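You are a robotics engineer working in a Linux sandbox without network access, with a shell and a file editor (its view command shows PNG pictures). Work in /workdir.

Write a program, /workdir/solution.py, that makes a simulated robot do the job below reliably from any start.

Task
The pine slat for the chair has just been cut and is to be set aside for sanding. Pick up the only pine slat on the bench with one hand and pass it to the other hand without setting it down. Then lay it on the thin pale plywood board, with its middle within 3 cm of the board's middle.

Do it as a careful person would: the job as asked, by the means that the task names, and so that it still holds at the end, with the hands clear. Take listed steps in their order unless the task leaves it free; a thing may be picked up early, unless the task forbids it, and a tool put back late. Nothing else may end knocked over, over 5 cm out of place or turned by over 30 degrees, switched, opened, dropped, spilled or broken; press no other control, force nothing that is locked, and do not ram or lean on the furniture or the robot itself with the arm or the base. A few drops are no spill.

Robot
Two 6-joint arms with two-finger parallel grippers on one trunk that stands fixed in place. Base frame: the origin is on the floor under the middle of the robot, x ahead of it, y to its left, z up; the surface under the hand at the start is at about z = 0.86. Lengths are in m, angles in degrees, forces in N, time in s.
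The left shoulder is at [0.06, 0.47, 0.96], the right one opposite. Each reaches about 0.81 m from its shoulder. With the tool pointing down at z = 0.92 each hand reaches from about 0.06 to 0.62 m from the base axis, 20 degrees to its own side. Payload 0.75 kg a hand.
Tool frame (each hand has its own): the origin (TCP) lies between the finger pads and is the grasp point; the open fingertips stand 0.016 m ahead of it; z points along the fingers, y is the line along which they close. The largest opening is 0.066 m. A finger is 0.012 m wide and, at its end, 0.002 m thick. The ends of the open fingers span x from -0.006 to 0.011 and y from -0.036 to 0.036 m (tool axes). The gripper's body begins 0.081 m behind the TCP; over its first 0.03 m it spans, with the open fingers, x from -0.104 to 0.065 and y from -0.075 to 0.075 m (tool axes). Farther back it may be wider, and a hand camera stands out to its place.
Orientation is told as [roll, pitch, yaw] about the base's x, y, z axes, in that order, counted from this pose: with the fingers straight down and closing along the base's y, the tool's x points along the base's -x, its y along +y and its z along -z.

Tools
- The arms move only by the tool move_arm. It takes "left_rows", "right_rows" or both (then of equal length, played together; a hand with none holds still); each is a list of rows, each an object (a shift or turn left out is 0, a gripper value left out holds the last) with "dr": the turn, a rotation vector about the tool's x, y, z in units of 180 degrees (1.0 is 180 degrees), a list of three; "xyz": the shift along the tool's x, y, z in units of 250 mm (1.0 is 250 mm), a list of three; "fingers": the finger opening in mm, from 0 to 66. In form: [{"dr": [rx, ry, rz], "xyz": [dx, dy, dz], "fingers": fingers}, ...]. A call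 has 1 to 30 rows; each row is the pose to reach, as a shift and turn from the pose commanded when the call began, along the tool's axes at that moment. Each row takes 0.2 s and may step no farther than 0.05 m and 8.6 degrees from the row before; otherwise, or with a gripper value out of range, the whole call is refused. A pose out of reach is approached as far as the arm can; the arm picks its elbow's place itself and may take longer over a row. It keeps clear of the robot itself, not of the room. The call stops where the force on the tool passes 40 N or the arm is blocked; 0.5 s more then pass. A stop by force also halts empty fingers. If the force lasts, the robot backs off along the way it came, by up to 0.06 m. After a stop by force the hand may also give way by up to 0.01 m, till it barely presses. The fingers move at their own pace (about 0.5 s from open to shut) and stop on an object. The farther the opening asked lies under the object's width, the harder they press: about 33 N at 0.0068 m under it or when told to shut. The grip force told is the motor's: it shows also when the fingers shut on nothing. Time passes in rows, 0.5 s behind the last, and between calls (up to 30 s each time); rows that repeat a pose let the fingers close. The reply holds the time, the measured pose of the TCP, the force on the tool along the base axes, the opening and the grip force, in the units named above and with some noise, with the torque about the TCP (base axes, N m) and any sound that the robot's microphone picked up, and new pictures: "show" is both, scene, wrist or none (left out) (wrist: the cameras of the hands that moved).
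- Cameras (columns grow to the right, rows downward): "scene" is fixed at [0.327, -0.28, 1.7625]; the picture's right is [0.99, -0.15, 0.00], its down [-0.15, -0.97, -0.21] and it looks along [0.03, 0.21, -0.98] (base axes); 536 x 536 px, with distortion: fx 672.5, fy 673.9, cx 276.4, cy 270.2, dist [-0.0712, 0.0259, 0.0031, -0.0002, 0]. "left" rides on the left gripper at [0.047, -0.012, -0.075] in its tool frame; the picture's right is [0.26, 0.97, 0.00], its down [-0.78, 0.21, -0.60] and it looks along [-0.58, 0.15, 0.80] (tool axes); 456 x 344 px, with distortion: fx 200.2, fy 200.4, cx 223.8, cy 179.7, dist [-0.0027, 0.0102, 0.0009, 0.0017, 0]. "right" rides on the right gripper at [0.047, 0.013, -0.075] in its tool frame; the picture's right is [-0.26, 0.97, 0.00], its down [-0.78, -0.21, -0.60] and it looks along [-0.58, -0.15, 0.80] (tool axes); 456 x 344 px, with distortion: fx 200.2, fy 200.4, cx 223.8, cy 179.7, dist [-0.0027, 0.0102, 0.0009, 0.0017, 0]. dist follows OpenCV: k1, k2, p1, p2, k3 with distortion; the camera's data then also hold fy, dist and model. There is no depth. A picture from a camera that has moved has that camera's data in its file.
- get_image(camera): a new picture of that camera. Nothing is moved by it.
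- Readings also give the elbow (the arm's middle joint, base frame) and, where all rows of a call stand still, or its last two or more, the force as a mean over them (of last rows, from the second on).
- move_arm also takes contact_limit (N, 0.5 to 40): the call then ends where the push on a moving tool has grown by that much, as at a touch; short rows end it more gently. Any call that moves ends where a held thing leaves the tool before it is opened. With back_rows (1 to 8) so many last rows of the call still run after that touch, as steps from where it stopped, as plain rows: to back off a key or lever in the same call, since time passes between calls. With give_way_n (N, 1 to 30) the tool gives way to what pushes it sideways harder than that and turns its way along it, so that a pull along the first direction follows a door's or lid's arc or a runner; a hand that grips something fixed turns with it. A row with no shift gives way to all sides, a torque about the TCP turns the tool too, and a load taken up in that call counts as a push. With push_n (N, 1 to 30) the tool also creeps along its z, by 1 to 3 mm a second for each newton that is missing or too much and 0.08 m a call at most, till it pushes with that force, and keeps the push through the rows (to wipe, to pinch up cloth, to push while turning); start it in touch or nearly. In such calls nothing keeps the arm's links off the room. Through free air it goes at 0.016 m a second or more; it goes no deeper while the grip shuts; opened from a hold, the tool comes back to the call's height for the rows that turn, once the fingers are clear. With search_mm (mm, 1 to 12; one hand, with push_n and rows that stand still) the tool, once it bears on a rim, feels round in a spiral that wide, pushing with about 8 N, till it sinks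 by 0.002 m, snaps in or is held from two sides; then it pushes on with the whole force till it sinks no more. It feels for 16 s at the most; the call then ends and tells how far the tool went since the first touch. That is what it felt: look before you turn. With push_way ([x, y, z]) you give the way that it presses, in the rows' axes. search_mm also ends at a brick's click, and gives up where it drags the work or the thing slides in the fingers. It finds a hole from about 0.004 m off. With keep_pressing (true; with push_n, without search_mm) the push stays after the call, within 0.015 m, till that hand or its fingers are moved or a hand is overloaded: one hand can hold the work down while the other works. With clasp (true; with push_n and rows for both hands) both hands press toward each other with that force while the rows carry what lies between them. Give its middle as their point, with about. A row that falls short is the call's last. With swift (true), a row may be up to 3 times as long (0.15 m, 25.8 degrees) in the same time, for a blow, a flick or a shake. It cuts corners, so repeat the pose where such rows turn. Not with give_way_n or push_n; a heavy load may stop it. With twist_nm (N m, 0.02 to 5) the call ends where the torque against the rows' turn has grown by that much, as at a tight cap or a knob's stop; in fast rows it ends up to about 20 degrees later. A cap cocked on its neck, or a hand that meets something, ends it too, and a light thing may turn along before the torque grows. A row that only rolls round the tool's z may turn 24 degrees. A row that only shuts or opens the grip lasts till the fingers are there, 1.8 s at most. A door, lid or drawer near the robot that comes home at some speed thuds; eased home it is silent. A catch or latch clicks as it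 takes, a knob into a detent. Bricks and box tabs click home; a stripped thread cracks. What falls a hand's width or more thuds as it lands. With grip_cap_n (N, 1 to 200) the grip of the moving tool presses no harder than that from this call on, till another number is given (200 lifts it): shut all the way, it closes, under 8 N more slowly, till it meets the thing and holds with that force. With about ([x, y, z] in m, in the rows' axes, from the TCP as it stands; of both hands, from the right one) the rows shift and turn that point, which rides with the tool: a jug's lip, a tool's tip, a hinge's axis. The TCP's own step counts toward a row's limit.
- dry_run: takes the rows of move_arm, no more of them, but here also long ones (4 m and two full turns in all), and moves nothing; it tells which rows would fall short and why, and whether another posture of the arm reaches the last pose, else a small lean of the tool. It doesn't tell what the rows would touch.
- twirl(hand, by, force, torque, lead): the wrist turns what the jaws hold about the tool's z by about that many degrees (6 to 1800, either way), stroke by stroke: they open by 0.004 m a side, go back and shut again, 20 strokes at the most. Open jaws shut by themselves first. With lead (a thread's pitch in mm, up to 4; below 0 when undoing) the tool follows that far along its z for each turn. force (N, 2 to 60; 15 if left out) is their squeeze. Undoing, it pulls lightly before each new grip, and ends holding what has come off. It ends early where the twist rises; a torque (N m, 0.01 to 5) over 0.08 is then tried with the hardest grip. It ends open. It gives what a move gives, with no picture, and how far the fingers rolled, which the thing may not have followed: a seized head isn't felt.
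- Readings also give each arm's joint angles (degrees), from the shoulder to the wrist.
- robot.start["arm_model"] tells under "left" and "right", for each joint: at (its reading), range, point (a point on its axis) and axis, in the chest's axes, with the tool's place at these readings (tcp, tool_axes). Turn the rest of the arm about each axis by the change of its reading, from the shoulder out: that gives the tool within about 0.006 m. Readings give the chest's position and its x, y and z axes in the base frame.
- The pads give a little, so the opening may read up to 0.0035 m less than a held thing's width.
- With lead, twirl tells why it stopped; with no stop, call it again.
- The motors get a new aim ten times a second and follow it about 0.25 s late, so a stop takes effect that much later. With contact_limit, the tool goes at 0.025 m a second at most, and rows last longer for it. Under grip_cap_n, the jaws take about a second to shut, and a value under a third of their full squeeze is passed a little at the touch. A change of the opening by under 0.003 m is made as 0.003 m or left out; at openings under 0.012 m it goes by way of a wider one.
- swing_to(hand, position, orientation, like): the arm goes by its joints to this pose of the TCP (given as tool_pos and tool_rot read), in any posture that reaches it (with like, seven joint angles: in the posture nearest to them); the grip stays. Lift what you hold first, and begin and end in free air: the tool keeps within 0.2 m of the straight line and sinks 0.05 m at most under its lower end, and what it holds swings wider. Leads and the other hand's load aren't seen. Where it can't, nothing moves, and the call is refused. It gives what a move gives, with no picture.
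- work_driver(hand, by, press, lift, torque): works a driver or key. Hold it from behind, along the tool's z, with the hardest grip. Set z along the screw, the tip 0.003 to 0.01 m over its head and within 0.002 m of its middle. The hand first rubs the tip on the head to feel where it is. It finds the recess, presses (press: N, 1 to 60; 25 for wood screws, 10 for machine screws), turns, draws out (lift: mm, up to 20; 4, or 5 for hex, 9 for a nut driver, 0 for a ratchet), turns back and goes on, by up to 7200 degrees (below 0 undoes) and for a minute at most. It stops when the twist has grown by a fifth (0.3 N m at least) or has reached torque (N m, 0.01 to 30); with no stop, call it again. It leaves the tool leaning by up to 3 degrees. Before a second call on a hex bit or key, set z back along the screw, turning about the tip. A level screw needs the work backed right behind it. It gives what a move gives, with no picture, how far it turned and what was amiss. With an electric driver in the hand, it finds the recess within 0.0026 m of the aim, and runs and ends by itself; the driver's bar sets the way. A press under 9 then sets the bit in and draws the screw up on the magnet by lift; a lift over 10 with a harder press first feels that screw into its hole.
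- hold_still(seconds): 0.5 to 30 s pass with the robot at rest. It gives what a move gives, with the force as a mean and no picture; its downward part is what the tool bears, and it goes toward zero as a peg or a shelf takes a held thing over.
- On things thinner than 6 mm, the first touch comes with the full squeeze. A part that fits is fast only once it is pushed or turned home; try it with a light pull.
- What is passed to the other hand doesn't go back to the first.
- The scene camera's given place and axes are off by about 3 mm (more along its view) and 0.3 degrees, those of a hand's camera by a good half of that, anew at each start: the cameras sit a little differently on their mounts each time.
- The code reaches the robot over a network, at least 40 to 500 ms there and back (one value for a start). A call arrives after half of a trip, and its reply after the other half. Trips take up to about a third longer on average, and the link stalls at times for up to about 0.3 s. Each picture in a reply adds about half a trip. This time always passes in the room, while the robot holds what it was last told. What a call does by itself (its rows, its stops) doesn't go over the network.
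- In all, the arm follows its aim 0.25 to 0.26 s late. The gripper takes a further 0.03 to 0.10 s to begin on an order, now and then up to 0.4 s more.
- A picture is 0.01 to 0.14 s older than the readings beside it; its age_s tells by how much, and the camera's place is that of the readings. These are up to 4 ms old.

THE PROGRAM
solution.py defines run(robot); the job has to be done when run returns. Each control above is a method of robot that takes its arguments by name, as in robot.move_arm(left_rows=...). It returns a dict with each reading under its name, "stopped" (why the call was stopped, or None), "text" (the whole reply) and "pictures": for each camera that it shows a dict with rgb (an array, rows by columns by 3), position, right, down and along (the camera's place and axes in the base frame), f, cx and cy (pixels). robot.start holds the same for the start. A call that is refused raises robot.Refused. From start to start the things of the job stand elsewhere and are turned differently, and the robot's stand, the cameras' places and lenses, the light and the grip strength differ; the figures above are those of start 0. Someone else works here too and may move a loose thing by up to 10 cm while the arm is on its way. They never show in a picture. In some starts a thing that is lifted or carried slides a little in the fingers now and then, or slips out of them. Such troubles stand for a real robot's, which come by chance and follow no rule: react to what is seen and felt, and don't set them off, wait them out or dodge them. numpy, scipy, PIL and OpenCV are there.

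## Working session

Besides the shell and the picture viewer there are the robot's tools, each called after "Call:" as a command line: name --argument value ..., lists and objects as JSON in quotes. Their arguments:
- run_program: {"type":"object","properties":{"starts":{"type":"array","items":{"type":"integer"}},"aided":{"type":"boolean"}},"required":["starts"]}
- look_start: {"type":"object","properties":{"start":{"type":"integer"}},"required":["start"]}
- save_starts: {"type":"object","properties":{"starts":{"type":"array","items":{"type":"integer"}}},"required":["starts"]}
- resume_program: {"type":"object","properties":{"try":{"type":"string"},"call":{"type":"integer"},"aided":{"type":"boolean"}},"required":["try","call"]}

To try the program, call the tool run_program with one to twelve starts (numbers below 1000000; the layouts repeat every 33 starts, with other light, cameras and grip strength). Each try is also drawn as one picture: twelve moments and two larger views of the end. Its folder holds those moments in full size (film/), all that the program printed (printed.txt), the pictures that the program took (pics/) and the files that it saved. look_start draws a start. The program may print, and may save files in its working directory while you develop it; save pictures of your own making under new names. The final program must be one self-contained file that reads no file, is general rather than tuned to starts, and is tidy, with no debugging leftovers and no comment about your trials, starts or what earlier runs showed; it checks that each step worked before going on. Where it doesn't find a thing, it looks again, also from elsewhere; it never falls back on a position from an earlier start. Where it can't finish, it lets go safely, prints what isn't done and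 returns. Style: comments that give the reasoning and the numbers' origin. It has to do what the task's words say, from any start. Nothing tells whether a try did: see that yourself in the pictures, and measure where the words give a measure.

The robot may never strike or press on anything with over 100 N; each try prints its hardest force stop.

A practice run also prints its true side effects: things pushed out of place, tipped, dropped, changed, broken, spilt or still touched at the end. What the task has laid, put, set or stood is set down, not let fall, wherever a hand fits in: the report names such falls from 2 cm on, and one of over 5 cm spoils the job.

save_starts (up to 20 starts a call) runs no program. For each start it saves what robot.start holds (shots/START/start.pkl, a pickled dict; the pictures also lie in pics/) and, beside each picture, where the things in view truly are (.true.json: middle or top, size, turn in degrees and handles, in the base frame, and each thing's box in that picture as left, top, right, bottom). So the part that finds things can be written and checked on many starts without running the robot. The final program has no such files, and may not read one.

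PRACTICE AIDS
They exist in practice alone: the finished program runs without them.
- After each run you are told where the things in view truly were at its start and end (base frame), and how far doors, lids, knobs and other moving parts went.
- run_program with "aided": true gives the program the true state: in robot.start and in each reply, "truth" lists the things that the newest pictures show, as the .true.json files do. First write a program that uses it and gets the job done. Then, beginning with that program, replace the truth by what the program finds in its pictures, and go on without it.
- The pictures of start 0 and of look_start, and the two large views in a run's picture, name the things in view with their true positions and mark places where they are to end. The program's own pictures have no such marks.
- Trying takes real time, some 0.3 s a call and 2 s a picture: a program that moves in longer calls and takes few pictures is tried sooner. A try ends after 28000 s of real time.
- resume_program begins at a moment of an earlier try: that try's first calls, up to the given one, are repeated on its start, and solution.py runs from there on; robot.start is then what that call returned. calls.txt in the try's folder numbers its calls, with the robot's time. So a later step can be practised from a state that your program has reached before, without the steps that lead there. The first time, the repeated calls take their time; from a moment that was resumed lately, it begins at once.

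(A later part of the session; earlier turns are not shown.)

```bash
cd /workdir && ls && ls dev && cat -n dev/src.py | sed -n 1,380p
```

```text
dev
pics
runs
shots
solution.py
start0
build.sh
cmd.py
common.py
debug.py
dr.py
droop.py
m0.png
m1.png
m2.png
m3.png
mont.py
ov.py
pk.py
plan.py
res.py
room.py
src.py
src_v1.py
src_v2.py
summ.py
t1.py
t2.py
t3.py
t4.py
t5.py
t6.py
tq.py
vis.py
w.png
w1.png
w2.png
     1	"""Pick up the pine slat, pass it to the other hand and lay it on the plywood board."""
     2	from contextlib import suppress
     3	from itertools import chain, permutations
     4	
     5	import cv2
     6	import numpy as np
     7	from scipy.spatial.transform import Rotation
     8	
     9	BENCH_Z = 0.86
    10	SLAT = np.array([0.30, 0.038, 0.020])
    11	BOARD = np.array([0.27, 0.14, 0.009])
    12	
    13	SIDE = {"left": 1.0, "right": -1.0}
    14	SHOULDER = {hand: np.array([0.06, 0.47 * side, 0.96]) for hand, side in SIDE.items()}
    15	HAND_LENGTH = 0.20
    16	EASY_REACH = 0.575
    17	FULL_REACH = 0.598
    18	OPEN, SHUT = 66, 0
    19	TOOL_DOWN = np.diag([-1.0, 1.0, -1.0])
    20	UP = np.array([0.0, 0.0, 1.0])
    21	
    22	LEAN = 30.0
    23	OFFSET = 0.062
    24	CARRY_Z = 0.96
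    25	TRAVEL_Z = 1.06
    26	CELL = 0.003
    27	MAP_MIDDLE = np.array([0.5, 0.0])
    28	MAP_CELLS = 380
    29	YELLOW, LIGHT, WOOD, BLIND = range(4)
    30	HOVER = 0.04
    31	CLEAR = 0.58
    32	SPOTS = [(0.48, 0.0), (0.52, -0.18), (0.45, 0.12), (0.5, -0.34), (0.62, -0.1)]
    33	
    34	
    35	class Setback(Exception):
    36	    """A step did not work; the job can go on after a fresh look."""
    37	
    38	
    39	class Stuck(Exception):
    40	    """The job cannot be finished."""
    41	
    42	
    43	# ---------------------------------------------------------------- geometry
    44	
    45	def turn(axis, degrees):
    46	    return Rotation.from_euler(axis, degrees, degrees=True).as_matrix()
    47	
    48	
    49	def unit(v):
    50	    return v / np.maximum(np.linalg.norm(v, axis=-1, keepdims=True), 1e-9)
    51	
    52	
    53	def ramp(value, low, high):
    54	    return np.clip((value - low) / (high - low), 0, 1)
    55	
    56	
    57	def wrap(degrees):
    58	    return (degrees + 180) % 360 - 180
    59	
    60	
    61	class Pose:
    62	    """A place and three axes (the columns of a matrix)."""
    63	
    64	    def __init__(self, place, axes):
    65	        self.place = np.asarray(place, float)
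    66	        self.axes = axes
    67	
    68	    def __matmul__(self, other):
    69	        return Pose(self.point(other.place), self.axes @ other.axes)
    70	
    71	    def inverse(self):
    72	        return Pose(-self.place @ self.axes, self.axes.T)
    73	
    74	    def point(self, local):
    75	        return self.place + np.asarray(local) @ self.axes.T
    76	
    77	    def local(self, point):
    78	        return (point - self.place) @ self.axes
    79	
    80	    def shifted(self, by):
    81	        return Pose(self.place + by, self.axes)
    82	
    83	    def abreast(self, other):
    84	        return self.shifted(self.axes[:, 0] * self.local(other.place)[0])
    85	
    86	    def reversed(self):
    87	        return Pose(self.place, self.axes @ turn("z", 180))
    88	
    89	    @property
    90	    def yaw(self):
    91	        return np.degrees(np.arctan2(self.axes[1, 0], self.axes[0, 0]))
    92	
    93	
    94	def level(xy, z, yaw):
    95	    return Pose([xy[0], xy[1], z], turn("z", yaw))
    96	
    97	
    98	def apart(one, other):
    99	    return np.linalg.norm((one.place - other.place)[:2])
   100	
   101	
   102	def grip_pose(size, offset=OFFSET, lean=LEAN):
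   103	    tip = 0.016 * np.cos(np.radians(lean)) + 0.011 * np.sin(np.radians(lean))
   104	    height = max(-size[2] / 2 + tip + 0.001, size[2] / 2 - 0.003)
   105	    return Pose([-offset, 0, height], turn("y", -lean) @ TOOL_DOWN)
   106	
   107	
   108	def wrist_of(hand, tool):
   109	    return tool.place - HAND_LENGTH * tool.axes[:, 2] - SHOULDER[hand]
   110	
   111	
   112	def stretch(hand, tool):
   113	    return np.linalg.norm(wrist_of(hand, tool))
   114	
   115	
   116	def twist(hand, tool):
   117	    wrist = wrist_of(hand, tool)
   118	    heading = np.degrees(np.arctan2(-tool.axes[0, 1], tool.axes[1, 1]))
   119	    return wrap(heading - np.degrees(np.arctan2(wrist[1], wrist[0])))
   120	
   121	
   122	def drawn_in(hand, tool):
   123	    wrist = wrist_of(hand, tool)
   124	    excess = np.hypot(*wrist[:2]) - np.sqrt(EASY_REACH ** 2 - wrist[2] ** 2)
   125	    return tool.shifted(-max(excess, 0) * unit(wrist * [1, 1, 0]))
   126	
   127	
   128	def lookout(hand, spot):
   129	    return drawn_in(hand, level(spot, BENCH_Z, -80 * SIDE[hand]) @ Pose([-0.20, 0.02 * -SIDE[hand], 0.24], turn("y", -32) @ TOOL_DOWN))
   130	
   131	
   132	def strain(hand, tool):
   133	    reach = stretch(hand, tool)
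   134	    return (200 * max(reach - EASY_REACH, 0) + 2000 * max(reach - FULL_REACH, 0)
   135	            + max(abs(twist(hand, tool)) - 100, 0) / 5)
   136	
   137	
   138	# ---------------------------------------------------------------- seeing
   139	
   140	class Sighting:
   141	    def __init__(self, pose, size, sides=(0, 0), ends=(0, 0)):
   142	        self.pose, self.size = pose, size
   143	        self.sides, self.ends = np.array(sides, float), np.array(ends, float)
   144	
   145	    def quality(self):
   146	        return self.sides.prod() ** (1 / 3) * np.maximum(self.ends, 0.1).prod() ** (1 / 6)
   147	
   148	
   149	def wood_edge(inside, outside, deep, far):
   150	    colour = np.maximum(inside[..., YELLOW] - outside[..., YELLOW], 0)
   151	    shade = np.abs(inside[..., LIGHT] - outside[..., LIGHT])
   152	    step = np.maximum(colour / (colour + 0.03), 0.8 * shade / (shade + 0.10))
   153	    strength = (step + 0.3 * (1 - far[..., WOOD])) / 1.3 * (0.15 + 0.85 * deep[..., WOOD])
   154	    blind = np.maximum(inside[..., BLIND], outside[..., BLIND])
   155	    return strength * (1 - blind) + 0.3 * blind
   156	
   157	
   158	def over(board, pose):
   159	    return board is not None and np.all(np.abs(board.local(pose.place)[:2]) < BOARD[:2] / 2)
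   160	
   161	
   162	def resting(pose, size, board):
   163	    """The level pose of a thing that lies there, on the board or on the bench."""
   164	    return level(pose.place, BENCH_Z + (BOARD[2] if over(board, pose) else 0) + size[2] / 2, pose.yaw)
   165	
   166	
   167	class View:
   168	    def __init__(self, picture, steady):
   169	        self.picture = picture
   170	        self.steady = steady
   171	        self.board = None
   172	        axes = np.array([picture["right"], picture["down"], picture["along"]], float)
   173	        self.camera = Pose(picture["position"], axes.T)
   174	        logs = np.log(cv2.GaussianBlur(picture["rgb"].astype(np.float32), (0, 0), 0.9) + 10)
   175	        red, green, blue = cv2.split(logs)
   176	        light = logs.mean(axis=2)
   177	        light -= np.percentile(light, 85)
   178	        yellow = (green - blue) - 0.5 * (red - green)
   179	        yellow -= np.percentile(yellow[light > -0.35], 25)
   180	        wood = ramp(yellow, 0.02, 0.05) * ramp(light, -0.9, -0.6)
   181	        self.layers = np.dstack([yellow, light, wood, ramp(-light, 1.0, 1.4)]).astype(np.float32)
   182	
   183	    def project(self, points):
   184	        pic = self.picture
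   185	        local = self.camera.local(points)
   186	        depth = np.maximum(local[..., 2], 1e-3)
   187	        x, y = local[..., 0] / depth, local[..., 1] / depth
   188	        k1, k2, p1, p2, k3 = pic["dist"]
   189	        r2 = np.minimum(x * x + y * y, 2.0)
   190	        gain = 1 + r2 * (k1 + r2 * (k2 + r2 * k3))
   191	        column = pic["f"] * (x * gain + 2 * p1 * x * y + p2 * (r2 + 2 * x * x)) + pic["cx"]
   192	        row = pic["fy"] * (y * gain + p1 * (r2 + 2 * y * y) + 2 * p2 * x * y) + pic["cy"]
   193	        return np.stack([column, row], axis=-1)
   194	
   195	    def shows(self, pixels, margin=0):
   196	        last = np.array(self.layers.shape[1::-1]) - 1
   197	        return np.all((pixels >= margin) & (pixels <= last - margin), axis=-1)
   198	
   199	    def sample(self, pixels):
   200	        grid = pixels.reshape(-1, pixels.shape[-2], 2).astype(np.float32)
   201	        values = cv2.remap(self.layers, grid, None, cv2.INTER_LINEAR, borderMode=cv2.BORDER_REPLICATE)
   202	        return values.reshape(pixels.shape[:-1] + (-1,))
   203	
   204	    def from_above(self, z):
   205	        steps = (np.arange(MAP_CELLS) - MAP_CELLS / 2) * CELL
   206	        x, y = np.meshgrid(MAP_MIDDLE[0] + steps, MAP_MIDDLE[1] + steps)
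   207	        points = np.dstack([x, y, np.full_like(x, z)])
   208	        pixels = self.project(points)
   209	        steep = unit(self.camera.place - points)[..., 2] > np.cos(np.radians(57))
   210	        return self.sample(pixels) * (self.shows(pixels) & steep)[..., None].astype(np.float32)
   211	
   212	    def outline(self, places, axes, size, along, stations):
   213	        across = 1 - along
   214	        sign = np.array([1.0, -1.0])
   215	        eye = np.einsum("nij,ni->nj", axes, self.camera.place - places)
   216	        face_seen = eye[:, across, None] * sign > size[across] / 2
   217	        points = np.zeros((len(places), 2, len(stations), 3))
   218	        points[..., along] = stations
   219	        points[..., across] = sign[:, None] * size[across] / 2
   220	        points[..., 2] = np.where(face_seen, -size[2] / 2, size[2] / 2)[..., None]
   221	        return self.project(places[:, None, None] + points @ axes.transpose(0, 2, 1)[:, None])
   222	
   223	    def edge_strength(self, pixels, gap):
   224	        outward = unit(pixels[:, :, -1] - pixels[:, :, 0])[..., ::-1] * [1, -1]
   225	        middle = pixels.mean(axis=2)
   226	        outward *= np.sign(np.sum(outward * (middle - middle[:, ::-1]), axis=-1, keepdims=True))
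   227	        samples = (self.sample(pixels + reach * outward[:, :, None]) for reach in (-gap, gap, -gap - 2, gap + 3))
   228	        return (wood_edge(*samples) * self.shows(pixels)).mean(axis=2)
   229	
   230	    def fit(self, guess, size, spread, pivot=0.0, span=(-1.0, 1.0)):
   231	        """spread: along, across, up (m), roll, pitch, yaw (deg)"""
   232	        inner = size[0] / 2 - 0.02
   233	        line = np.linspace(max(span[0], -inner), min(span[1], inner), 200)
   234	        pixels = self.project(guess.point(np.outer(line, [1, 0, 0]) + UP * size[2] / 2))
   235	        seen = self.shows(pixels, margin=8)
   236	        if seen.sum() < 20:
   237	            return Sighting(guess, size)
   238	        run = np.r_[0, np.cumsum(np.linalg.norm(np.diff(pixels[seen], axis=0), axis=1) ** 0.7)]
   239	        stations = np.interp(np.linspace(0, run[-1], 24), run, line[seen]), np.linspace(-0.4, 0.4, 7) * size[1]
   240	        end_weights = 0.15 * (np.abs(span[::-1]) > size[0] / 2)
   241	        arm = np.array([pivot, 0, 0])
   242	        scale = np.r_[spread[:3], np.radians(spread[3:])]
   243	
   244	        def poses(trials):
   245	            change = trials * scale
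   246	            axes = guess.axes @ Rotation.from_rotvec(change[:, 3:]).as_matrix()
   247	            return guess.point(arm + change[:, :3]) - axes @ arm, axes
   248	
   249	        def edges(trials, gap):
   250	            boxes = poses(trials)
   251	            return [self.edge_strength(self.outline(*boxes, size, along, stations[along]), gap) for along in (0, 1)]
   252	
   253	        def ranked(trials, gap):
   254	            trials = np.clip(trials, -4, 4)
   255	            sides, ends = edges(trials, gap)
   256	            merit = np.sqrt(sides.prod(axis=1)) + ends @ end_weights - 0.004 * np.sum(trials ** 2, axis=1)
   257	            return trials[np.argsort(-merit)]
   258	
   259	        rng = np.random.default_rng(0)
   260	        trials = rng.normal(0, 1.5, (3000, 6)) * (scale > 0)
   261	        coarse = (7, 6, 5, 4) if not self.steady else ()
   262	        for gap in coarse + (3, 2.5, 2, 1.5, 1.5, 1.5, 1.5):
   263	            best = ranked(trials, gap)[:80]
   264	            a, b, c = best[rng.integers(0, 80, (3, 700))]
   265	            trials = np.vstack([best, a + 0.6 * (b - c) + rng.normal(0, 0.004 * gap, a.shape) * (scale > 0)])
   266	        slid = np.tile(best[:10].mean(axis=0), (200, 1))
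   267	        slid[:, 0] = np.linspace(-3, 3, 200)
   268	        winner = ranked(slid, 1.5)[:1]
   269	        (place,), (axes,) = poses(winner)
   270	        (sides,), (ends,) = edges(winner, 2)
   271	        return Sighting(Pose(place, axes), size, sides, ends)
   272	
   273	    def candidates(self, size, count=5):
   274	        layers = self.from_above(BENCH_Z + size[2])
   275	        length, width = (int(round(s / CELL)) for s in size[:2])
   276	        half = MAP_CELLS / 2
   277	        peaks = []
   278	        for yaw in range(-90, 90, 2):
   279	            turned = cv2.warpAffine(layers, cv2.getRotationMatrix2D((half, half), yaw, 1), layers.shape[:2])
   280	            found = []
   281	            for axis, run, offset in ((0, (length, 1), width // 2), (1, (1, width), length // 2)):
   282	                mean = cv2.blur(turned, (5, 1) if axis == 0 else (1, 5))
   283	                slack = 3 if self.steady else 3 + 2 * (offset // 10)
   284	                for sign in (1, -1):
   285	                    edge = cv2.blur(wood_edge(*(np.roll(mean, sign * cells, axis) for cells in (1, -1, 2, -2))), run)
   286	                    edge = cv2.dilate(edge, np.ones((slack, 1) if axis == 0 else (1, slack)))
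   287	                    found.append(np.roll(edge, -sign * offset, axis))
   288	            match = np.sqrt(np.abs(found[0] * found[1])) + 0.2 * (found[2] + found[3])
   289	            match *= cv2.blur(turned[..., WOOD], (length, width))
   290	            row, column = np.unravel_index(match.argmax(), match.shape)
   291	            xy = MAP_MIDDLE + turn("z", yaw)[:2, :2] @ ((np.array([column, row]) - half) * CELL)
   292	            peaks.append((match[row, column], level(xy, BENCH_Z + size[2] / 2, yaw)))
   293	        poses = []
   294	        for _, pose in sorted(peaks, key=lambda peak: -peak[0]):
   295	            if not any(apart(pose, other) < 0.012 and abs(pose.yaw - other.yaw) < 7 for other in poses):
   296	                poses.append(pose)
   297	        return poses[:count]
   298	
   299	    def find(self, size, hint=None):
   300	        spread = (0.008, 0.005, 0, 0, 0, 2) if self.steady else (0.012, 0.01, 0.01, 2.5, 2.5, 3)
   301	        fits = [self.fit(resting(pose, size, self.board), size, spread)
   302	                for pose in self.candidates(size) + ([hint] if hint else [])]
   303	        return max(fits, key=Sighting.quality)
   304	
   305	    def settle_on(self, board):
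   306	        """Returns the board's level pose"""
   307	        self.board = resting(board, BOARD, None)
   308	        self.camera = self.board @ board.inverse() @ self.camera
   309	        self.steady = True
   310	        known = np.zeros(self.layers.shape[:2], np.uint8)
   311	        for along in (0, 1):
   312	            stations = np.linspace(-0.5, 0.5, 9) * BOARD[along]
   313	            edges = self.outline(self.board.place[None], self.board.axes[None], BOARD, along, stations)[0]
   314	            cv2.polylines(known, list(np.round(edges).astype(np.int32)), False, 1, thickness=5)
   315	        self.layers[known > 0, BLIND] = 1
   316	        return self.board
   317	
   318	
   319	# ---------------------------------------------------------------- moving
   320	
   321	class Arms:
   322	    def __init__(self, robot):
   323	        self.robot = robot
   324	        self.reading = robot.start
   325	        self.holder = None
   326	        self.held_width = 0.0
   327	
   328	    def tool(self, hand):
   329	        angles = self.reading[hand + "_tool_rot"]
   330	        return Pose(self.reading[hand + "_tool_pos"], turn("xyz", angles) @ TOOL_DOWN)
   331	
   332	    def width(self, hand):
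   333	        return self.reading[hand + "_gripper_width"]
   334	
   335	    def look(self, camera):
   336	        hand, show = (camera, "wrist") if camera in SIDE else ("left", "scene")
   337	        self.reading = self.robot.move_arm(**{hand + "_rows": [{"xyz": [0, 0, 0]}]}, show=show)
   338	        self.check_load()
   339	        return View(self.reading["pictures"][camera], steady=camera not in SIDE)
   340	
   341	    def send(self, goals, step=0.045, **options):
   342	        """One call toward the goals. Returns why it stopped, or None."""
   343	        ways = {}
   344	        for hand, goal in goals.items():
   345	            way = self.tool(hand).inverse() @ goal
   346	            ways[hand] = way.place, Rotation.from_matrix(way.axes).as_rotvec()
   347	        steps = max(max(np.linalg.norm(shift), np.linalg.norm(spin) * 0.33) for shift, spin in ways.values()) / step
   348	        paces = [1.0] if steps <= 0.5 else [0.3, 0.7] + [1.0] * int(np.ceil(max(steps - 2, 0))) + [0.7, 0.3]
   349	        shares = (np.cumsum(paces) / np.sum(paces))[:30]
   350	        rows = {hand + "_rows": [{"xyz": (share * shift / 0.25).tolist(), "dr": (share * spin / np.pi).tolist()}
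   351	                                 for share in shares] for hand, (shift, spin) in ways.items()}
   352	        self.reading = self.robot.move_arm(**rows, **options)
   353	        self.check_load()
   354	        return self.reading["stopped"]
   355	
   356	    def nudge(self, hand, shift):
   357	        """Returns how far the hand followed"""
   358	        before = self.tool(hand)
   359	        self.send({hand: before.shifted(shift)}, step=0.01)
   360	        return self.tool(hand).place - before.place
   361	
   362	    def miss(self, hand, goal):
   363	        way = self.tool(hand).inverse() @ goal
   364	        return max(np.linalg.norm(way.place), 0.1 * Rotation.from_matrix(way.axes).magnitude())
   365	
   366	    def move(self, goals, within=0.02, step=0.045):
   367	        stops = 0
   368	        for _ in range(3):
   369	            stop = self.send(goals, step)
   370	            if stop:
   371	                stops += 1
   372	                if stops > 1:
   373	                    raise Setback(stop)
   374	            elif all(self.miss(hand, goal) < within for hand, goal in goals.items()):
   375	                return
   376	        if any(self.miss(hand, goal) > max(within, 0.02) for hand, goal in goals.items()):
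   377	            raise Setback("the arm did not get to its goal")
   378	
   379	    def grips(self, hand, width):
   380	        return abs(self.width(hand) - width) < 0.006
```

```bash
cd /workdir && cat -n dev/src.py | sed -n 380,800p
```

```text
   380	        return abs(self.width(hand) - width) < 0.006
   381	
   382	    def check_load(self):
   383	        if self.holder and not self.grips(self.holder, self.held_width):
   384	            self.holder = None
   385	            raise Setback("the slat has slipped out of the fingers")
   386	
   387	    def fingers(self, hand, opening):
   388	        for _ in range(3):
   389	            self.reading = self.robot.move_arm(**{hand + "_rows": [{"fingers": opening}] * 4})
   390	            if not self.reading["stopped"]:
   391	                return
   392	
   393	
   394	# ---------------------------------------------------------------- the job
   395	
   396	class Job:
   397	    def __init__(self, robot):
   398	        self.arms = Arms(robot)
   399	        self.troubles = Setback, robot.Refused
   400	        self.origin = None
   401	        self.size = SLAT
   402	        self.grip = None
   403	        self.board = None
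   404	        self.scene_is_clear = True
   405	        self.giver, self.taker = "right", "left"
   406	        self.passed = False
   407	        self.laid = None
   408	        self.refused_yaws = []
   409	
   410	    # -- looking round
   411	
   412	    def rise(self, hand, z):
   413	        tool = self.arms.tool(hand)
   414	        if tool.place[2] < z - 0.02:
   415	            self.arms.move({hand: drawn_in(hand, tool.shifted(UP * (z - tool.place[2])))}, within=0.03, step=0.03)
   416	
   417	    def park(self, hands):
   418	        places = {hand: Pose([0.29, SIDE[hand] * 0.40, 1.10], TOOL_DOWN) for hand in hands}
   419	        places = {hand: place for hand, place in places.items() if self.arms.miss(hand, place) > 0.04}
   420	        for hand in places:
   421	            self.rise(hand, TRAVEL_Z)
   422	        if places:
   423	            self.arms.move(places, within=0.04)
   424	
   425	    def hand_views(self, spots):
   426	        for spot in spots:
   427	            place = lookout(self.giver, spot)
   428	            if self.arms.miss(self.giver, place) > 0.03:
   429	                self.arms.move({self.giver: place}, within=0.03)
   430	            yield self.arms.look(self.giver)
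   431	
   432	    def spot_board(self, view, anywhere=True):
   433	        from_scene = view.steady
   434	        seen = view.find(BOARD, self.board)
   435	        shift = apart(seen.pose, self.board) if self.board else np.inf
   436	        if seen.quality() < (0.38 if shift < 0.02 else 0.52) or (shift > 0.04 and not anywhere) or (from_scene and FORCE_WRIST):
   437	            return False
   438	        self.board = view.settle_on(seen.pose)
   439	        self.scene_is_clear = from_scene
   440	        return True
   441	
   442	    def spot_slat(self, view):
   443	        seen = view.find(SLAT, self.laid)
   444	        if seen.quality() < CLEAR and not self.laid:
   445	            on_edge = view.find(SLAT[[0, 2, 1]])
   446	            seen = on_edge if on_edge.quality() > seen.quality() + 0.1 else seen
   447	        return seen
   448	
   449	    def survey(self):
   450	        """Find the board and, unless it is held, the slat."""
   451	        self.park(SIDE)
   452	        board_seen, sightings = False, []
   453	        for view in chain([self.arms.look("scene")], self.hand_views(([self.board.place] if self.board else []) + SPOTS)):
   454	            board_seen = self.spot_board(view, anywhere=not board_seen) or board_seen
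   455	            if board_seen and self.arms.holder:
   456	                return None
   457	            if board_seen:
   458	                seen = self.spot_slat(view)
   459	                faint = self.grip and over(view.board, seen.pose)
   460	                if seen.quality() > (0.3 if faint else CLEAR):
   461	                    return seen
   462	                sightings.append(seen)
   463	        best = max(sightings, key=Sighting.quality, default=None)
   464	        if best and best.quality() > 0.45:
   465	            return best
   466	        raise Stuck("the slat was not found" if board_seen else "the board was not found")
   467	
   468	    # -- gripping
   469	
   470	    def sight(self, hand, slat, grip, spread):
   471	        seen = self.arms.look(hand).fit(slat, self.size, spread, grip.place[0], (-0.13, 0.04) if self.arms.holder else (-1.0, 1.0))
   472	        if seen.sides.min() < 0.3 or seen.sides.mean() < 0.38:
   473	            raise Setback(f"the {hand} hand's camera does not show the slat where it should be")
   474	        if not self.arms.holder and seen.ends[0] < 0.25:
   475	            raise Setback("the slat's far end is not where it was")
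   476	        return seen
   477	
   478	    def approach(self, hand, slat, grip, height, low, high):
   479	        arms = self.arms
   480	        aim = grip.shifted([-0.3 * height, 0, height])
   481	        goal, gain = slat @ aim, 1.0
   482	        for _ in range(8):
   483	            way = goal.place - arms.tool(hand).place
   484	            if arms.send({hand: goal}, step=0.025):
   485	                raise Setback(f"the {hand} hand was stopped on its way to the slat")
   486	            slat = self.sight(hand, slat, grip, (0.010, 0.005, 0.004, 1.5, 2.5, 2)).pose.abreast(slat)
   487	            error = slat.local(arms.tool(hand).place) - aim.place
   488	            correction = -slat.axes @ (error * ((error < low) | (error > high)))
   489	            if not correction.any():
   490	                return slat
   491	            gain = gain / 2 if correction @ way < 0 else min(2 * gain, 1.0)
   492	            goal = arms.tool(hand).shifted(gain * correction)
   493	        raise Setback(f"the {hand} hand does not come to rest round the slat")
   494	
   495	    def take(self, hand, slat, grip):
   496	        arms = self.arms
   497	        standoff = slat @ Pose([-0.155, 0, grip.place[2] + 0.07], grip.axes)
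   498	        arms.move({hand: drawn_in(hand, standoff.shifted(UP * max(TRAVEL_Z - standoff.place[2], 0)))}, within=0.04)
   499	        arms.move({hand: standoff}, within=0.012)
   500	        seen = self.sight(hand, slat, grip, (0.015, 0.012, 0.010, 2, 4, 4))
   501	        if not arms.holder and seen.ends[1] < 0.25:
   502	            raise Setback("the slat's near end is not where it was")
   503	        slat = seen.pose.abreast(slat) if arms.holder else seen.pose
   504	        slat = self.approach(hand, slat, grip, 0.035, [-0.01, -0.005, -0.012], [0.01, 0.005, 0.012])
   505	        slat = self.approach(hand, slat, grip, 0.0, [-0.01, -0.007, -0.008], [0.01, 0.007, 0.005])
   506	        arms.fingers(hand, SHUT)
   507	        if not arms.grips(hand, self.size[1]):
   508	            raise Setback(f"the {hand} hand did not get hold of the slat")
   509	        arms.holder, arms.held_width = hand, self.size[1]
   510	        self.grip = Pose([slat.local(arms.tool(hand).place)[0], 0, grip.place[2]], grip.axes)
   511	
   512	    def held_slat(self):
   513	        return self.arms.tool(self.arms.holder) @ self.grip.inverse()
   514	
   515	    def regard_grip(self):
   516	        hand = self.arms.holder
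   517	        view = self.arms.look(hand)
   518	        seen = view.fit(self.held_slat(), self.size, (0.01, 0.0015, 0.003, 1.5, 5, 1), self.grip.place[0])
   519	        if seen.sides.min() > 0.35:
   520	            grip = seen.pose.inverse() @ self.arms.tool(hand)
   521	            self.grip = Pose([self.grip.place[0], *grip.place[1:]], grip.axes)
   522	
   523	    def carry(self, slat, within=0.012):
   524	        self.arms.move({self.arms.holder: slat @ self.grip}, within, step=0.03)
   525	
   526	    def pick(self, hand, slat):
   527	        options = [(pose, grip_pose(self.size, offset, lean), abs(offset - OFFSET) * 60 + abs(lean - LEAN) / 6)
   528	                   for pose in (slat, slat.reversed()) for offset in (0.05, OFFSET, 0.075, 0.09)
   529	                   for lean in (LEAN, 35, 40)]
   530	        slat, grip, _ = min(options, key=lambda o: o[2] + strain(hand, o[0] @ o[1]))
   531	        if stretch(hand, slat @ grip) > FULL_REACH + 0.005:
   532	            raise Stuck(f"the slat is out of the {hand} hand's reach")
   533	        self.take(hand, slat, grip)
   534	        self.origin, self.laid = slat, None
   535	        tool = self.arms.tool(hand)
   536	        self.arms.move({hand: drawn_in(hand, tool.shifted(UP * (CARRY_Z - slat.place[2])))}, step=0.02)
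   537	        self.regard_grip()
   538	
   539	    def let_go(self, hand):
   540	        arms = self.arms
   541	        if arms.holder == hand:
   542	            arms.holder = None
   543	        for _ in range(2):
   544	            if arms.width(hand) < 0.063:
   545	                arms.fingers(hand, OPEN)
   546	        tool = arms.tool(hand)
   547	        if tool.place[2] < TRAVEL_Z - 0.02:
   548	            arms.move({hand: drawn_in(hand, tool.shifted(-0.04 * tool.axes[:, 2] + 0.04 * UP))}, within=0.03, step=0.02)
   549	
   550	    # -- the handover
   551	
   552	    def meeting_place(self, grip):
   553	        side = SIDE[self.taker]
   554	        wished = self.board.place[:2] - [0, 0.14 * side]
   555	
   556	        def cost(slat):
   557	            return (strain(self.giver, slat @ self.grip) + strain(self.taker, (slat.reversed() @ grip).shifted(0.05 * UP))
   558	                    + 20 * np.linalg.norm(slat.place[:2] - wished))
   559	
   560	        return min((level((x, y), CARRY_Z, 90 * side) for x in np.arange(0.30, 0.55, 0.01)
   561	                    for y in np.arange(-0.2, 0.2, 0.01)), key=cost)
   562	
   563	    def hand_over(self):
   564	        grip = grip_pose(self.size)
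   565	        meeting = self.meeting_place(grip)
   566	        self.carry(meeting)
   567	        self.regard_grip()
   568	        if self.arms.miss(self.giver, meeting @ self.grip) > 0.012:
   569	            self.carry(meeting)
   570	        self.take(self.taker, self.held_slat().reversed(), grip)
   571	        self.passed = True
   572	        self.let_go(self.giver)
   573	        self.park([self.giver])
   574	        self.regard_grip()
   575	
   576	    # -- laying down
   577	
   578	    def overhang(self, slat, tool):
   579	        axis = np.argmax(np.abs(self.board.axes[1, :2]))
   580	        outward = self.board.axes[:, axis] * np.sign(SIDE[self.arms.holder] * self.board.axes[1, axis])
   581	        body = tool.point([[x, y, -0.081] for x in (0, 0.065) for y in (-0.075, 0.075)])
   582	        corners = slat.point([[x * self.size[0], y * self.size[1], 0] for x in (-0.5, 0.5) for y in (-0.5, 0.5)])
   583	        return np.max((np.vstack([body, corners]) - self.board.place) @ outward) - BOARD[axis] / 2
   584	
   585	    def resting_place(self, grip):
   586	        def cost(option):
   587	            slat, untidiness = option
   588	            tool = slat @ grip
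   589	            refused = sum(max(10 - abs(wrap(slat.yaw - yaw)), 0) / 2 for yaw in self.refused_yaws)
   590	            return (untidiness + refused + strain(self.arms.holder, tool.shifted(HOVER * UP))
   591	                    + 150 * max(self.overhang(slat, tool) + 0.025, 0))
   592	
   593	        places = ((level(self.board.point([0, shift, 0]), 0, self.board.yaw + askew), abs(wrap(2 * askew)) / 20 + abs(shift) * 160)
   594	                  for askew in np.arange(0, 360, 2.5) for shift in (-0.006, 0, 0.006))
   595	        return min(((resting(place, self.size, self.board), untidiness) for place, untidiness in places), key=cost)[0]
   596	
   597	    def watch(self, slat, spread):
   598	        """Where the held slat truly is"""
   599	        before = self.board
   600	        views = chain([self.arms.look("scene")] if self.scene_is_clear else [], self.hand_views([before.place]))
   601	        view = next((view for view in views if self.spot_board(view)), None)
   602	        if view is None:
   603	            self.survey()
   604	        if view is None or apart(self.board, before) > 0.025:
   605	            self.refused_yaws.clear()
   606	            raise Setback("the board is not where it was")
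   607	        seen = view.fit(slat, self.size, spread, self.grip.place[0])
   608	        return seen.pose if seen.sides.min() > 0.25 and apart(seen.pose, slat) < 0.05 else slat
   609	
   610	    def touch_down(self, z):
   611	        arms, hand = self.arms, self.arms.holder
   612	        arms.nudge(hand, UP * min(z - arms.tool(hand).place[2], 0))
   613	        lag = 0.0
   614	        for _ in range(8):
   615	            sunk = -arms.nudge(hand, -0.008 * UP)[2]
   616	            lag = lag + 0.008 - sunk if sunk < 0.004 else max(0.008 - sunk, 0)
   617	            if lag > 0.011:
   618	                break
   619	        arms.nudge(hand, lag * UP)
   620	        return arms.tool(hand).place[2] < z + 0.015
   621	
   622	    def lay_down(self):
   623	        arms, hand = self.arms, self.arms.holder
   624	        flat = grip_pose(self.size, -self.grip.place[0])
   625	        goal = self.resting_place(flat)
   626	        on_board = goal.place - self.board.place
   627	        self.refused_yaws.append(goal.yaw)
   628	        slope = ((goal @ flat) @ self.grip.inverse()).axes[2, 0]
   629	        hover = HOVER + max(-slope * (self.size[0] / 2 - flat.place[0]), slope * (self.size[0] / 2 + flat.place[0]))
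   630	        tool = goal @ flat
   631	        arms.move({hand: drawn_in(hand, tool.shifted(UP * max(CARRY_Z - goal.place[2], hover + 0.02)))}, step=0.03)
   632	        arms.move({hand: tool.shifted(hover * UP)}, within=0.012, step=0.03)
   633	        felt = self.held_slat()
   634	        seen = self.watch(felt.shifted(-0.005 * UP), (0.012, 0.010, 0.005, 0, 3, 3))
   635	        for _ in range(3):
   636	            bias = (seen.place - felt.place) * [1, 1, 0]
   637	            tool = level(self.board.place + on_board - bias, goal.place[2], goal.yaw) @ flat
   638	            arms.move({hand: tool.shifted(hover * UP)}, within=0.006, step=0.03)
   639	            if not self.touch_down(tool.place[2]):
   640	                raise Setback("the hand met something above the board")
   641	            self.grip, hover = flat, HOVER
   642	            felt = self.held_slat()
   643	            seen = self.watch(level(felt.place + bias, goal.place[2], felt.yaw), (0.010, 0.008, 0, 0, 0, 3))
   644	            if apart(seen, self.board) < 0.016:
   645	                break
   646	        self.refused_yaws.clear()
   647	        self.laid = seen
   648	        self.let_go(hand)
   649	
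   650	    def recover(self):
   651	        for hand in SIDE:
   652	            if hand != self.arms.holder:
   653	                self.let_go(hand)
   654	                self.park([hand])
   655	        if self.arms.holder:
   656	            self.rise(self.arms.holder, CARRY_Z + 0.05)
   657	            self.regard_grip()
   658	
   659	    def advance(self):
   660	        if not self.arms.holder:
   661	            seen = self.survey()
   662	            if self.laid and apart(seen.pose, self.board) < 0.025:
   663	                self.park(SIDE)
   664	                return True
   665	            self.size = seen.size
   666	            slat = resting(seen.pose, self.size, self.board)
   667	            if not self.passed:
   668	                self.giver, self.taker = min(permutations(SIDE), key=lambda hands: (
   669	                    np.linalg.norm(slat.place - SHOULDER[hands[0]]) + np.linalg.norm(self.board.place - SHOULDER[hands[1]])))
   670	            hand = self.taker if self.passed else self.giver
   671	            self.park([other for other in SIDE if other != hand])
   672	            self.pick(hand, slat)
   673	        if not self.passed:
   674	            self.hand_over()
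   675	        self.lay_down()
   676	        return False
   677	
   678	    def do(self):
   679	        troubled = False
   680	        for _ in range(MAX_ROUNDS):
   681	            try:
   682	                if troubled:
   683	                    self.recover()
   684	                    troubled = False
   685	                if self.advance():
   686	                    return
   687	            except self.troubles as setback:
   688	                print("Setback:", setback)
   689	                troubled = True
   690	        raise Stuck("too many setbacks")
   691	
   692	    def give_up(self):
   693	        for _ in range(3):
   694	            with suppress(*self.troubles):
   695	                self.recover()
   696	                hand = self.arms.holder
   697	                if hand:
   698	                    flat = grip_pose(self.size, -self.grip.place[0])
   699	                    tool = (self.resting_place(flat) if self.passed else self.origin) @ flat
   700	                    self.arms.move({hand: drawn_in(hand, tool.shifted(0.1 * UP))}, step=0.03)
   701	                    self.arms.move({hand: tool.shifted(HOVER * UP)}, step=0.03)
   702	                    self.touch_down(tool.place[2])
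   703	                    self.let_go(hand)
   704	                    self.park([hand])
   705	                return
   706	
   707	
   708	FORCE_WRIST = False
   709	MAX_ROUNDS = 6
   710	
   711	
   712	def run(robot):
   713	    job = Job(robot)
   714	    try:
   715	        job.do()
   716	        print("Done.")
   717	    except Stuck as trouble:
   718	        job.give_up()
   719	        print("Not done:", trouble)
```

```bash
cd /workdir && cat dev/debug.py dev/build.sh dev/plan.py dev/res.py dev/common.py; ls runs
```

```text
# ======== development logging (not part of the final program) ========
import pickle as _pk, sys as _sys
_LOG=[]; _STATE={}
np.set_printoptions(precision=1,suppress=True,linewidth=220)
def _who(n=3):
    f=_sys._getframe(2); names=[]
    while f and len(names)<n:
        if f.f_code.co_name not in ('send','move','look','<listcomp>','<genexpr>','nudge','run','_call','do','sight','approach'): names.append(f.f_code.co_name)
        f=f.f_back
    return '<'.join(names[:2])
def _tr(r):
    o=''
    for t in r.get('truth') or []:
        if 'pine slat' in t['name']: o+=f" S{t['centre']} y{t['yaw']} t{t['tilt']}"
        if 'plywood shim' in t['name'] and t['centre']!=_STATE.get('b'): o+=f" B{t['centre']} y{t['yaw']}"; _STATE['b']=t['centre']
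    return o
class _Rec:
    def __init__(s,robot): s._r=robot; s.start=robot.start; s.Refused=robot.Refused; s.n=0
    def __getattr__(s,name):
        def _call(**kw):
            r=getattr(s._r,name)(**kw); s.n+=1; _STATE['n']=s.n; _STATE['r']=r
            _LOG.append(('call',s.n,name,_who(),kw,{k:v for k,v in r.items() if k!='pictures'}))
            if name=='move_arm' and kw.get('show')=='scene': print(f'{s.n:3d} scene',_tr(r))
            elif name=='move_arm' and 'show' in kw and not r['stopped']:
                if 'hand_views' in _who(): print(f'{s.n:3d} handview',_tr(r))
            elif name=='move_arm':
                o=f"{s.n:3d} t{r['time_s']:.0f} {_who()}"
                for h in ('left','right'):
                    if h+'_rows' in kw: o+=f" {h[0].upper()}x{len(kw[h+'_rows'])} {np.array(r[h+'_tool_pos'])*1000} {np.array(r[h+'_tool_rot'])} F{np.array(r[h+'_contact_force'])} w{r[h+'_gripper_width']*1000:.1f} g{r[h+'_grip_force']:.0f}"
                print(o+_tr(r)+(' STOP '+r['stopped'] if r['stopped'] else ''))
            elif name=='get_image' and r.get('truth') and kw['camera']=='scene': print(f'{s.n:3d} scene',_tr(r))
            return r
        return _call
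_fit=View.fit
def _lfit(self,guess,size,spread,pivot=0.0,span=(-1.0,1.0),**kw):
    f=_fit(self,guess,size,spread,pivot,span,**kw)
    cam=[c for c,p in _STATE['r'].get('pictures',{}).items() if p is self.picture]; cam=cam[0] if cam else '?'
    d=guess.inverse()@f.pose; a=np.array([pivot,0,0])
    o=f"{_STATE['n']:3d}    fit {cam} {'B' if size[1]>0.1 else 'S'} {_who()} sides{f.sides*100} ends{f.ends*100} d{(d.point(a)-a)*1000} ypr{Rotation.from_matrix(d.axes).as_euler('ZYX',degrees=True)}"
    if cam in SIDE:
        r=_STATE['r']; t=f.pose.inverse()@Pose(r[cam+'_tool_pos'],turn('xyz',r[cam+'_tool_rot'])@TOOL_DOWN)
        o+=f" tcp{t.place*1000} {Rotation.from_matrix(t.axes@TOOL_DOWN).as_euler('ZYX',degrees=True)}"
    else: o+=f" at{f.pose.place*1000} {f.pose.yaw:.1f}"
    if not _who().startswith('find'): print(o)
    pic={k:v for k,v in self.picture.items() if k!='rgb'}; pic['cam']=(self.camera.place,self.camera.axes); pic['steady']=self.steady; pic['board']=self.board and (self.board.place,self.board.axes)
    _LOG.append(('fit',_STATE['n'],cam,_who(),pic,(guess.place,guess.axes),size,spread,pivot,span,(f.pose.place,f.pose.axes),f.sides,f.ends,kw))
    return f
View.fit=_lfit
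_find=View.find
def _lfind(self,size,hint=None):
    f=_find(self,size,hint); _LOG.append(('find',_STATE['n'],size,hint and (hint.place,hint.axes),(f.pose.place,f.pose.axes),f.sides,f.ends)); print(f"{_STATE['n']:3d}    find {'scene' if self.picture is _STATE['r']['pictures'].get('scene') else 'hand'} {size*1000} q{f.quality():.2f} sides{f.sides*100} ends{f.ends*100} at{f.pose.place*1000} {f.pose.yaw:.1f}"); return f
View.find=_lfind
_run=run
def run(robot):
    import contextlib
    with open('trace.txt','w') as _f, contextlib.redirect_stdout(_f):
        try: _run(_Rec(robot))
        finally: _pk.dump(_LOG,open('log.pkl','wb'))
    for l in open('trace.txt'):
        if l.startswith(('Setback','Not done','Done')): print(l.strip()[:150])
cd /workdir; cat dev/src.py dev/debug.py > solution.py; python3 -c "import solution"
import sys; sys.path.insert(0,'dev')
from common import *
from src import *
class R: start={}
for s in range(33):
    sl,b=truth(s); t=json.load(open(f'shots/{s}/pics/000_scene.true.json'))['things']
    pad=[x for x in t if 'clamp pad' in x['name']]
    if not pad:
        for k in (33,66):
            pad=pad or [x for x in json.load(open(f'shots/{s+k}/pics/000_scene.true.json'))['things'] if 'clamp pad' in x['name']]
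    pad=np.array(pad[0]['centre']) if pad else np.array([np.nan]*3)
    j=Job(R); j.arms.holder='left'; j.board=level(b['centre'],.8645,wrap(2*(b['yaw']+90))/2); g=grip_pose(SLAT); p=j.resting_place(g); tool=p@g
    pts=np.vstack([tool.point([[x, y, -0.081] for x in (0, 0.065) for y in (-0.075, 0.075)]),p.point([[x*.3,y*.038,0] for x in (-.5,.5) for y in (-.5,.5)])])
    print(f"{s:2d} b{np.round(b['centre'][:2],2)} phi{j.board.yaw:4.0f} yaw{p.yaw:4.0f} sh{apart(p,j.board)*1000:.0f} st{stretch('left',tool.shifted(HOVER*UP)):.3f} cl{(pad[1]-0.0525-pts[:4,1].max())*1000:4.0f},{(pad[1]-0.0525-pts[4:,1].max())*1000:4.0f}",end='\n' if s%2 else ' | ')
import sys,glob,pickle,re,numpy as np
lo=int(sys.argv[1]); hi=int(sys.argv[2]) if len(sys.argv)>2 else 9999
for run in sorted(glob.glob('runs/*')):
    if not lo<=int(run.split('/')[1].split('_')[0])<=hi: continue
    tr=open(run+'/trace.txt').read().splitlines()
    log=pickle.load(open(run+'/log.pkl','rb')); calls=[e for e in log if e[0]=='call']
    t=calls[-1][5].get('truth') or []; o=''
    s=[x for x in t if 'pine slat' in x['name']]; b=[x for x in t if 'plywood shim' in x['name']]
    if s and b: o=f"true {((np.array(s[0]['centre'])-b[0]['centre'])*1000).round(0)} askew {(s[0]['yaw']-b[0]['yaw'])%180-90:.0f} tilt {s[0]['tilt']}"
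    f=[l for l in tr if ' find ' in l][-2:]; q=[re.search(r'q([\d.]+)',l).group(1) for l in f]
    F=max(np.linalg.norm(c[5][h+'_contact_force']) for c in calls for h in('left','right'))
    stops=[f"{c[1]}:{c[5]['stopped'][-60:] if 'changed by as much' not in c[5]['stopped'] else 'touch'}" for c in calls if c[5]['stopped']]
    print(run[5:],len(calls),'calls',o,'q',q,'Fmax %.0f'%F,stops,[l[:70] for l in tr if l.startswith(('Setback','Not done','Done'))])
import pickle, json, numpy as np, cv2, glob, os
def start(s): return pickle.load(open(f'shots/{s}/start.pkl','rb'))
def truth(s):
    t=json.load(open(f'shots/{s}/pics/000_scene.true.json'))['things']
    return [x for x in t if 'pine slat' in x['name']][0],[x for x in t if 'plywood shim' in x['name']][0]
def proj(p,P):
    R=np.array([p['right'],p['down'],p['along']]); q=(np.asarray(P)-p['position'])@R.T
    x=q[...,0]/q[...,2]; y=q[...,1]/q[...,2]; k1,k2,p1,p2,k3=p['dist']; r=x*x+y*y; g=1+k1*r+k2*r*r+k3*r**3
    return np.stack([p['f']*(x*g+2*p1*x*y+p2*(r+2*x*x))+p['cx'],p['fy']*(y*g+p1*(r+2*y*y)+2*p2*x*y)+p['cy']],-1)
def rect(t,grow=0):
    a=np.radians(t['yaw']); u=np.array([np.cos(a),np.sin(a),0]); v=np.array([-u[1],u[0],0]); c=np.array(t['centre'],float); c[2]=t['foot_top_z'][1]
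    return np.array([c+i*u*(t['size'][0]/2+grow)+j*v*(t['size'][1]/2+grow) for i,j in((1,1),(1,-1),(-1,-1),(-1,1))])
def mask(p,t,grow=0):
    m=np.zeros(p['rgb'].shape[:2],np.uint8); cv2.fillPoly(m,[proj(p,rect(t,grow)).round().astype(np.int32)],1); return m>0
003_start0
004_start16
005_start16
006_start13
006_start17
006_start2
006_start21
006_start25
006_start30
010_start13
010_start21
010_start42
010_start84
010_start91
011_start16
011_start26
011_start30
011_start42
011_start91
011_start98
012_start100
012_start101
012_start102
012_start103
012_start104
012_start105
012_start106
012_start107
012_start108
012_start42
013_start103
013_start109
013_start110
013_start111
013_start112
013_start113
013_start114
013_start115
013_start116
013_start117
014_start117
015_start117
```

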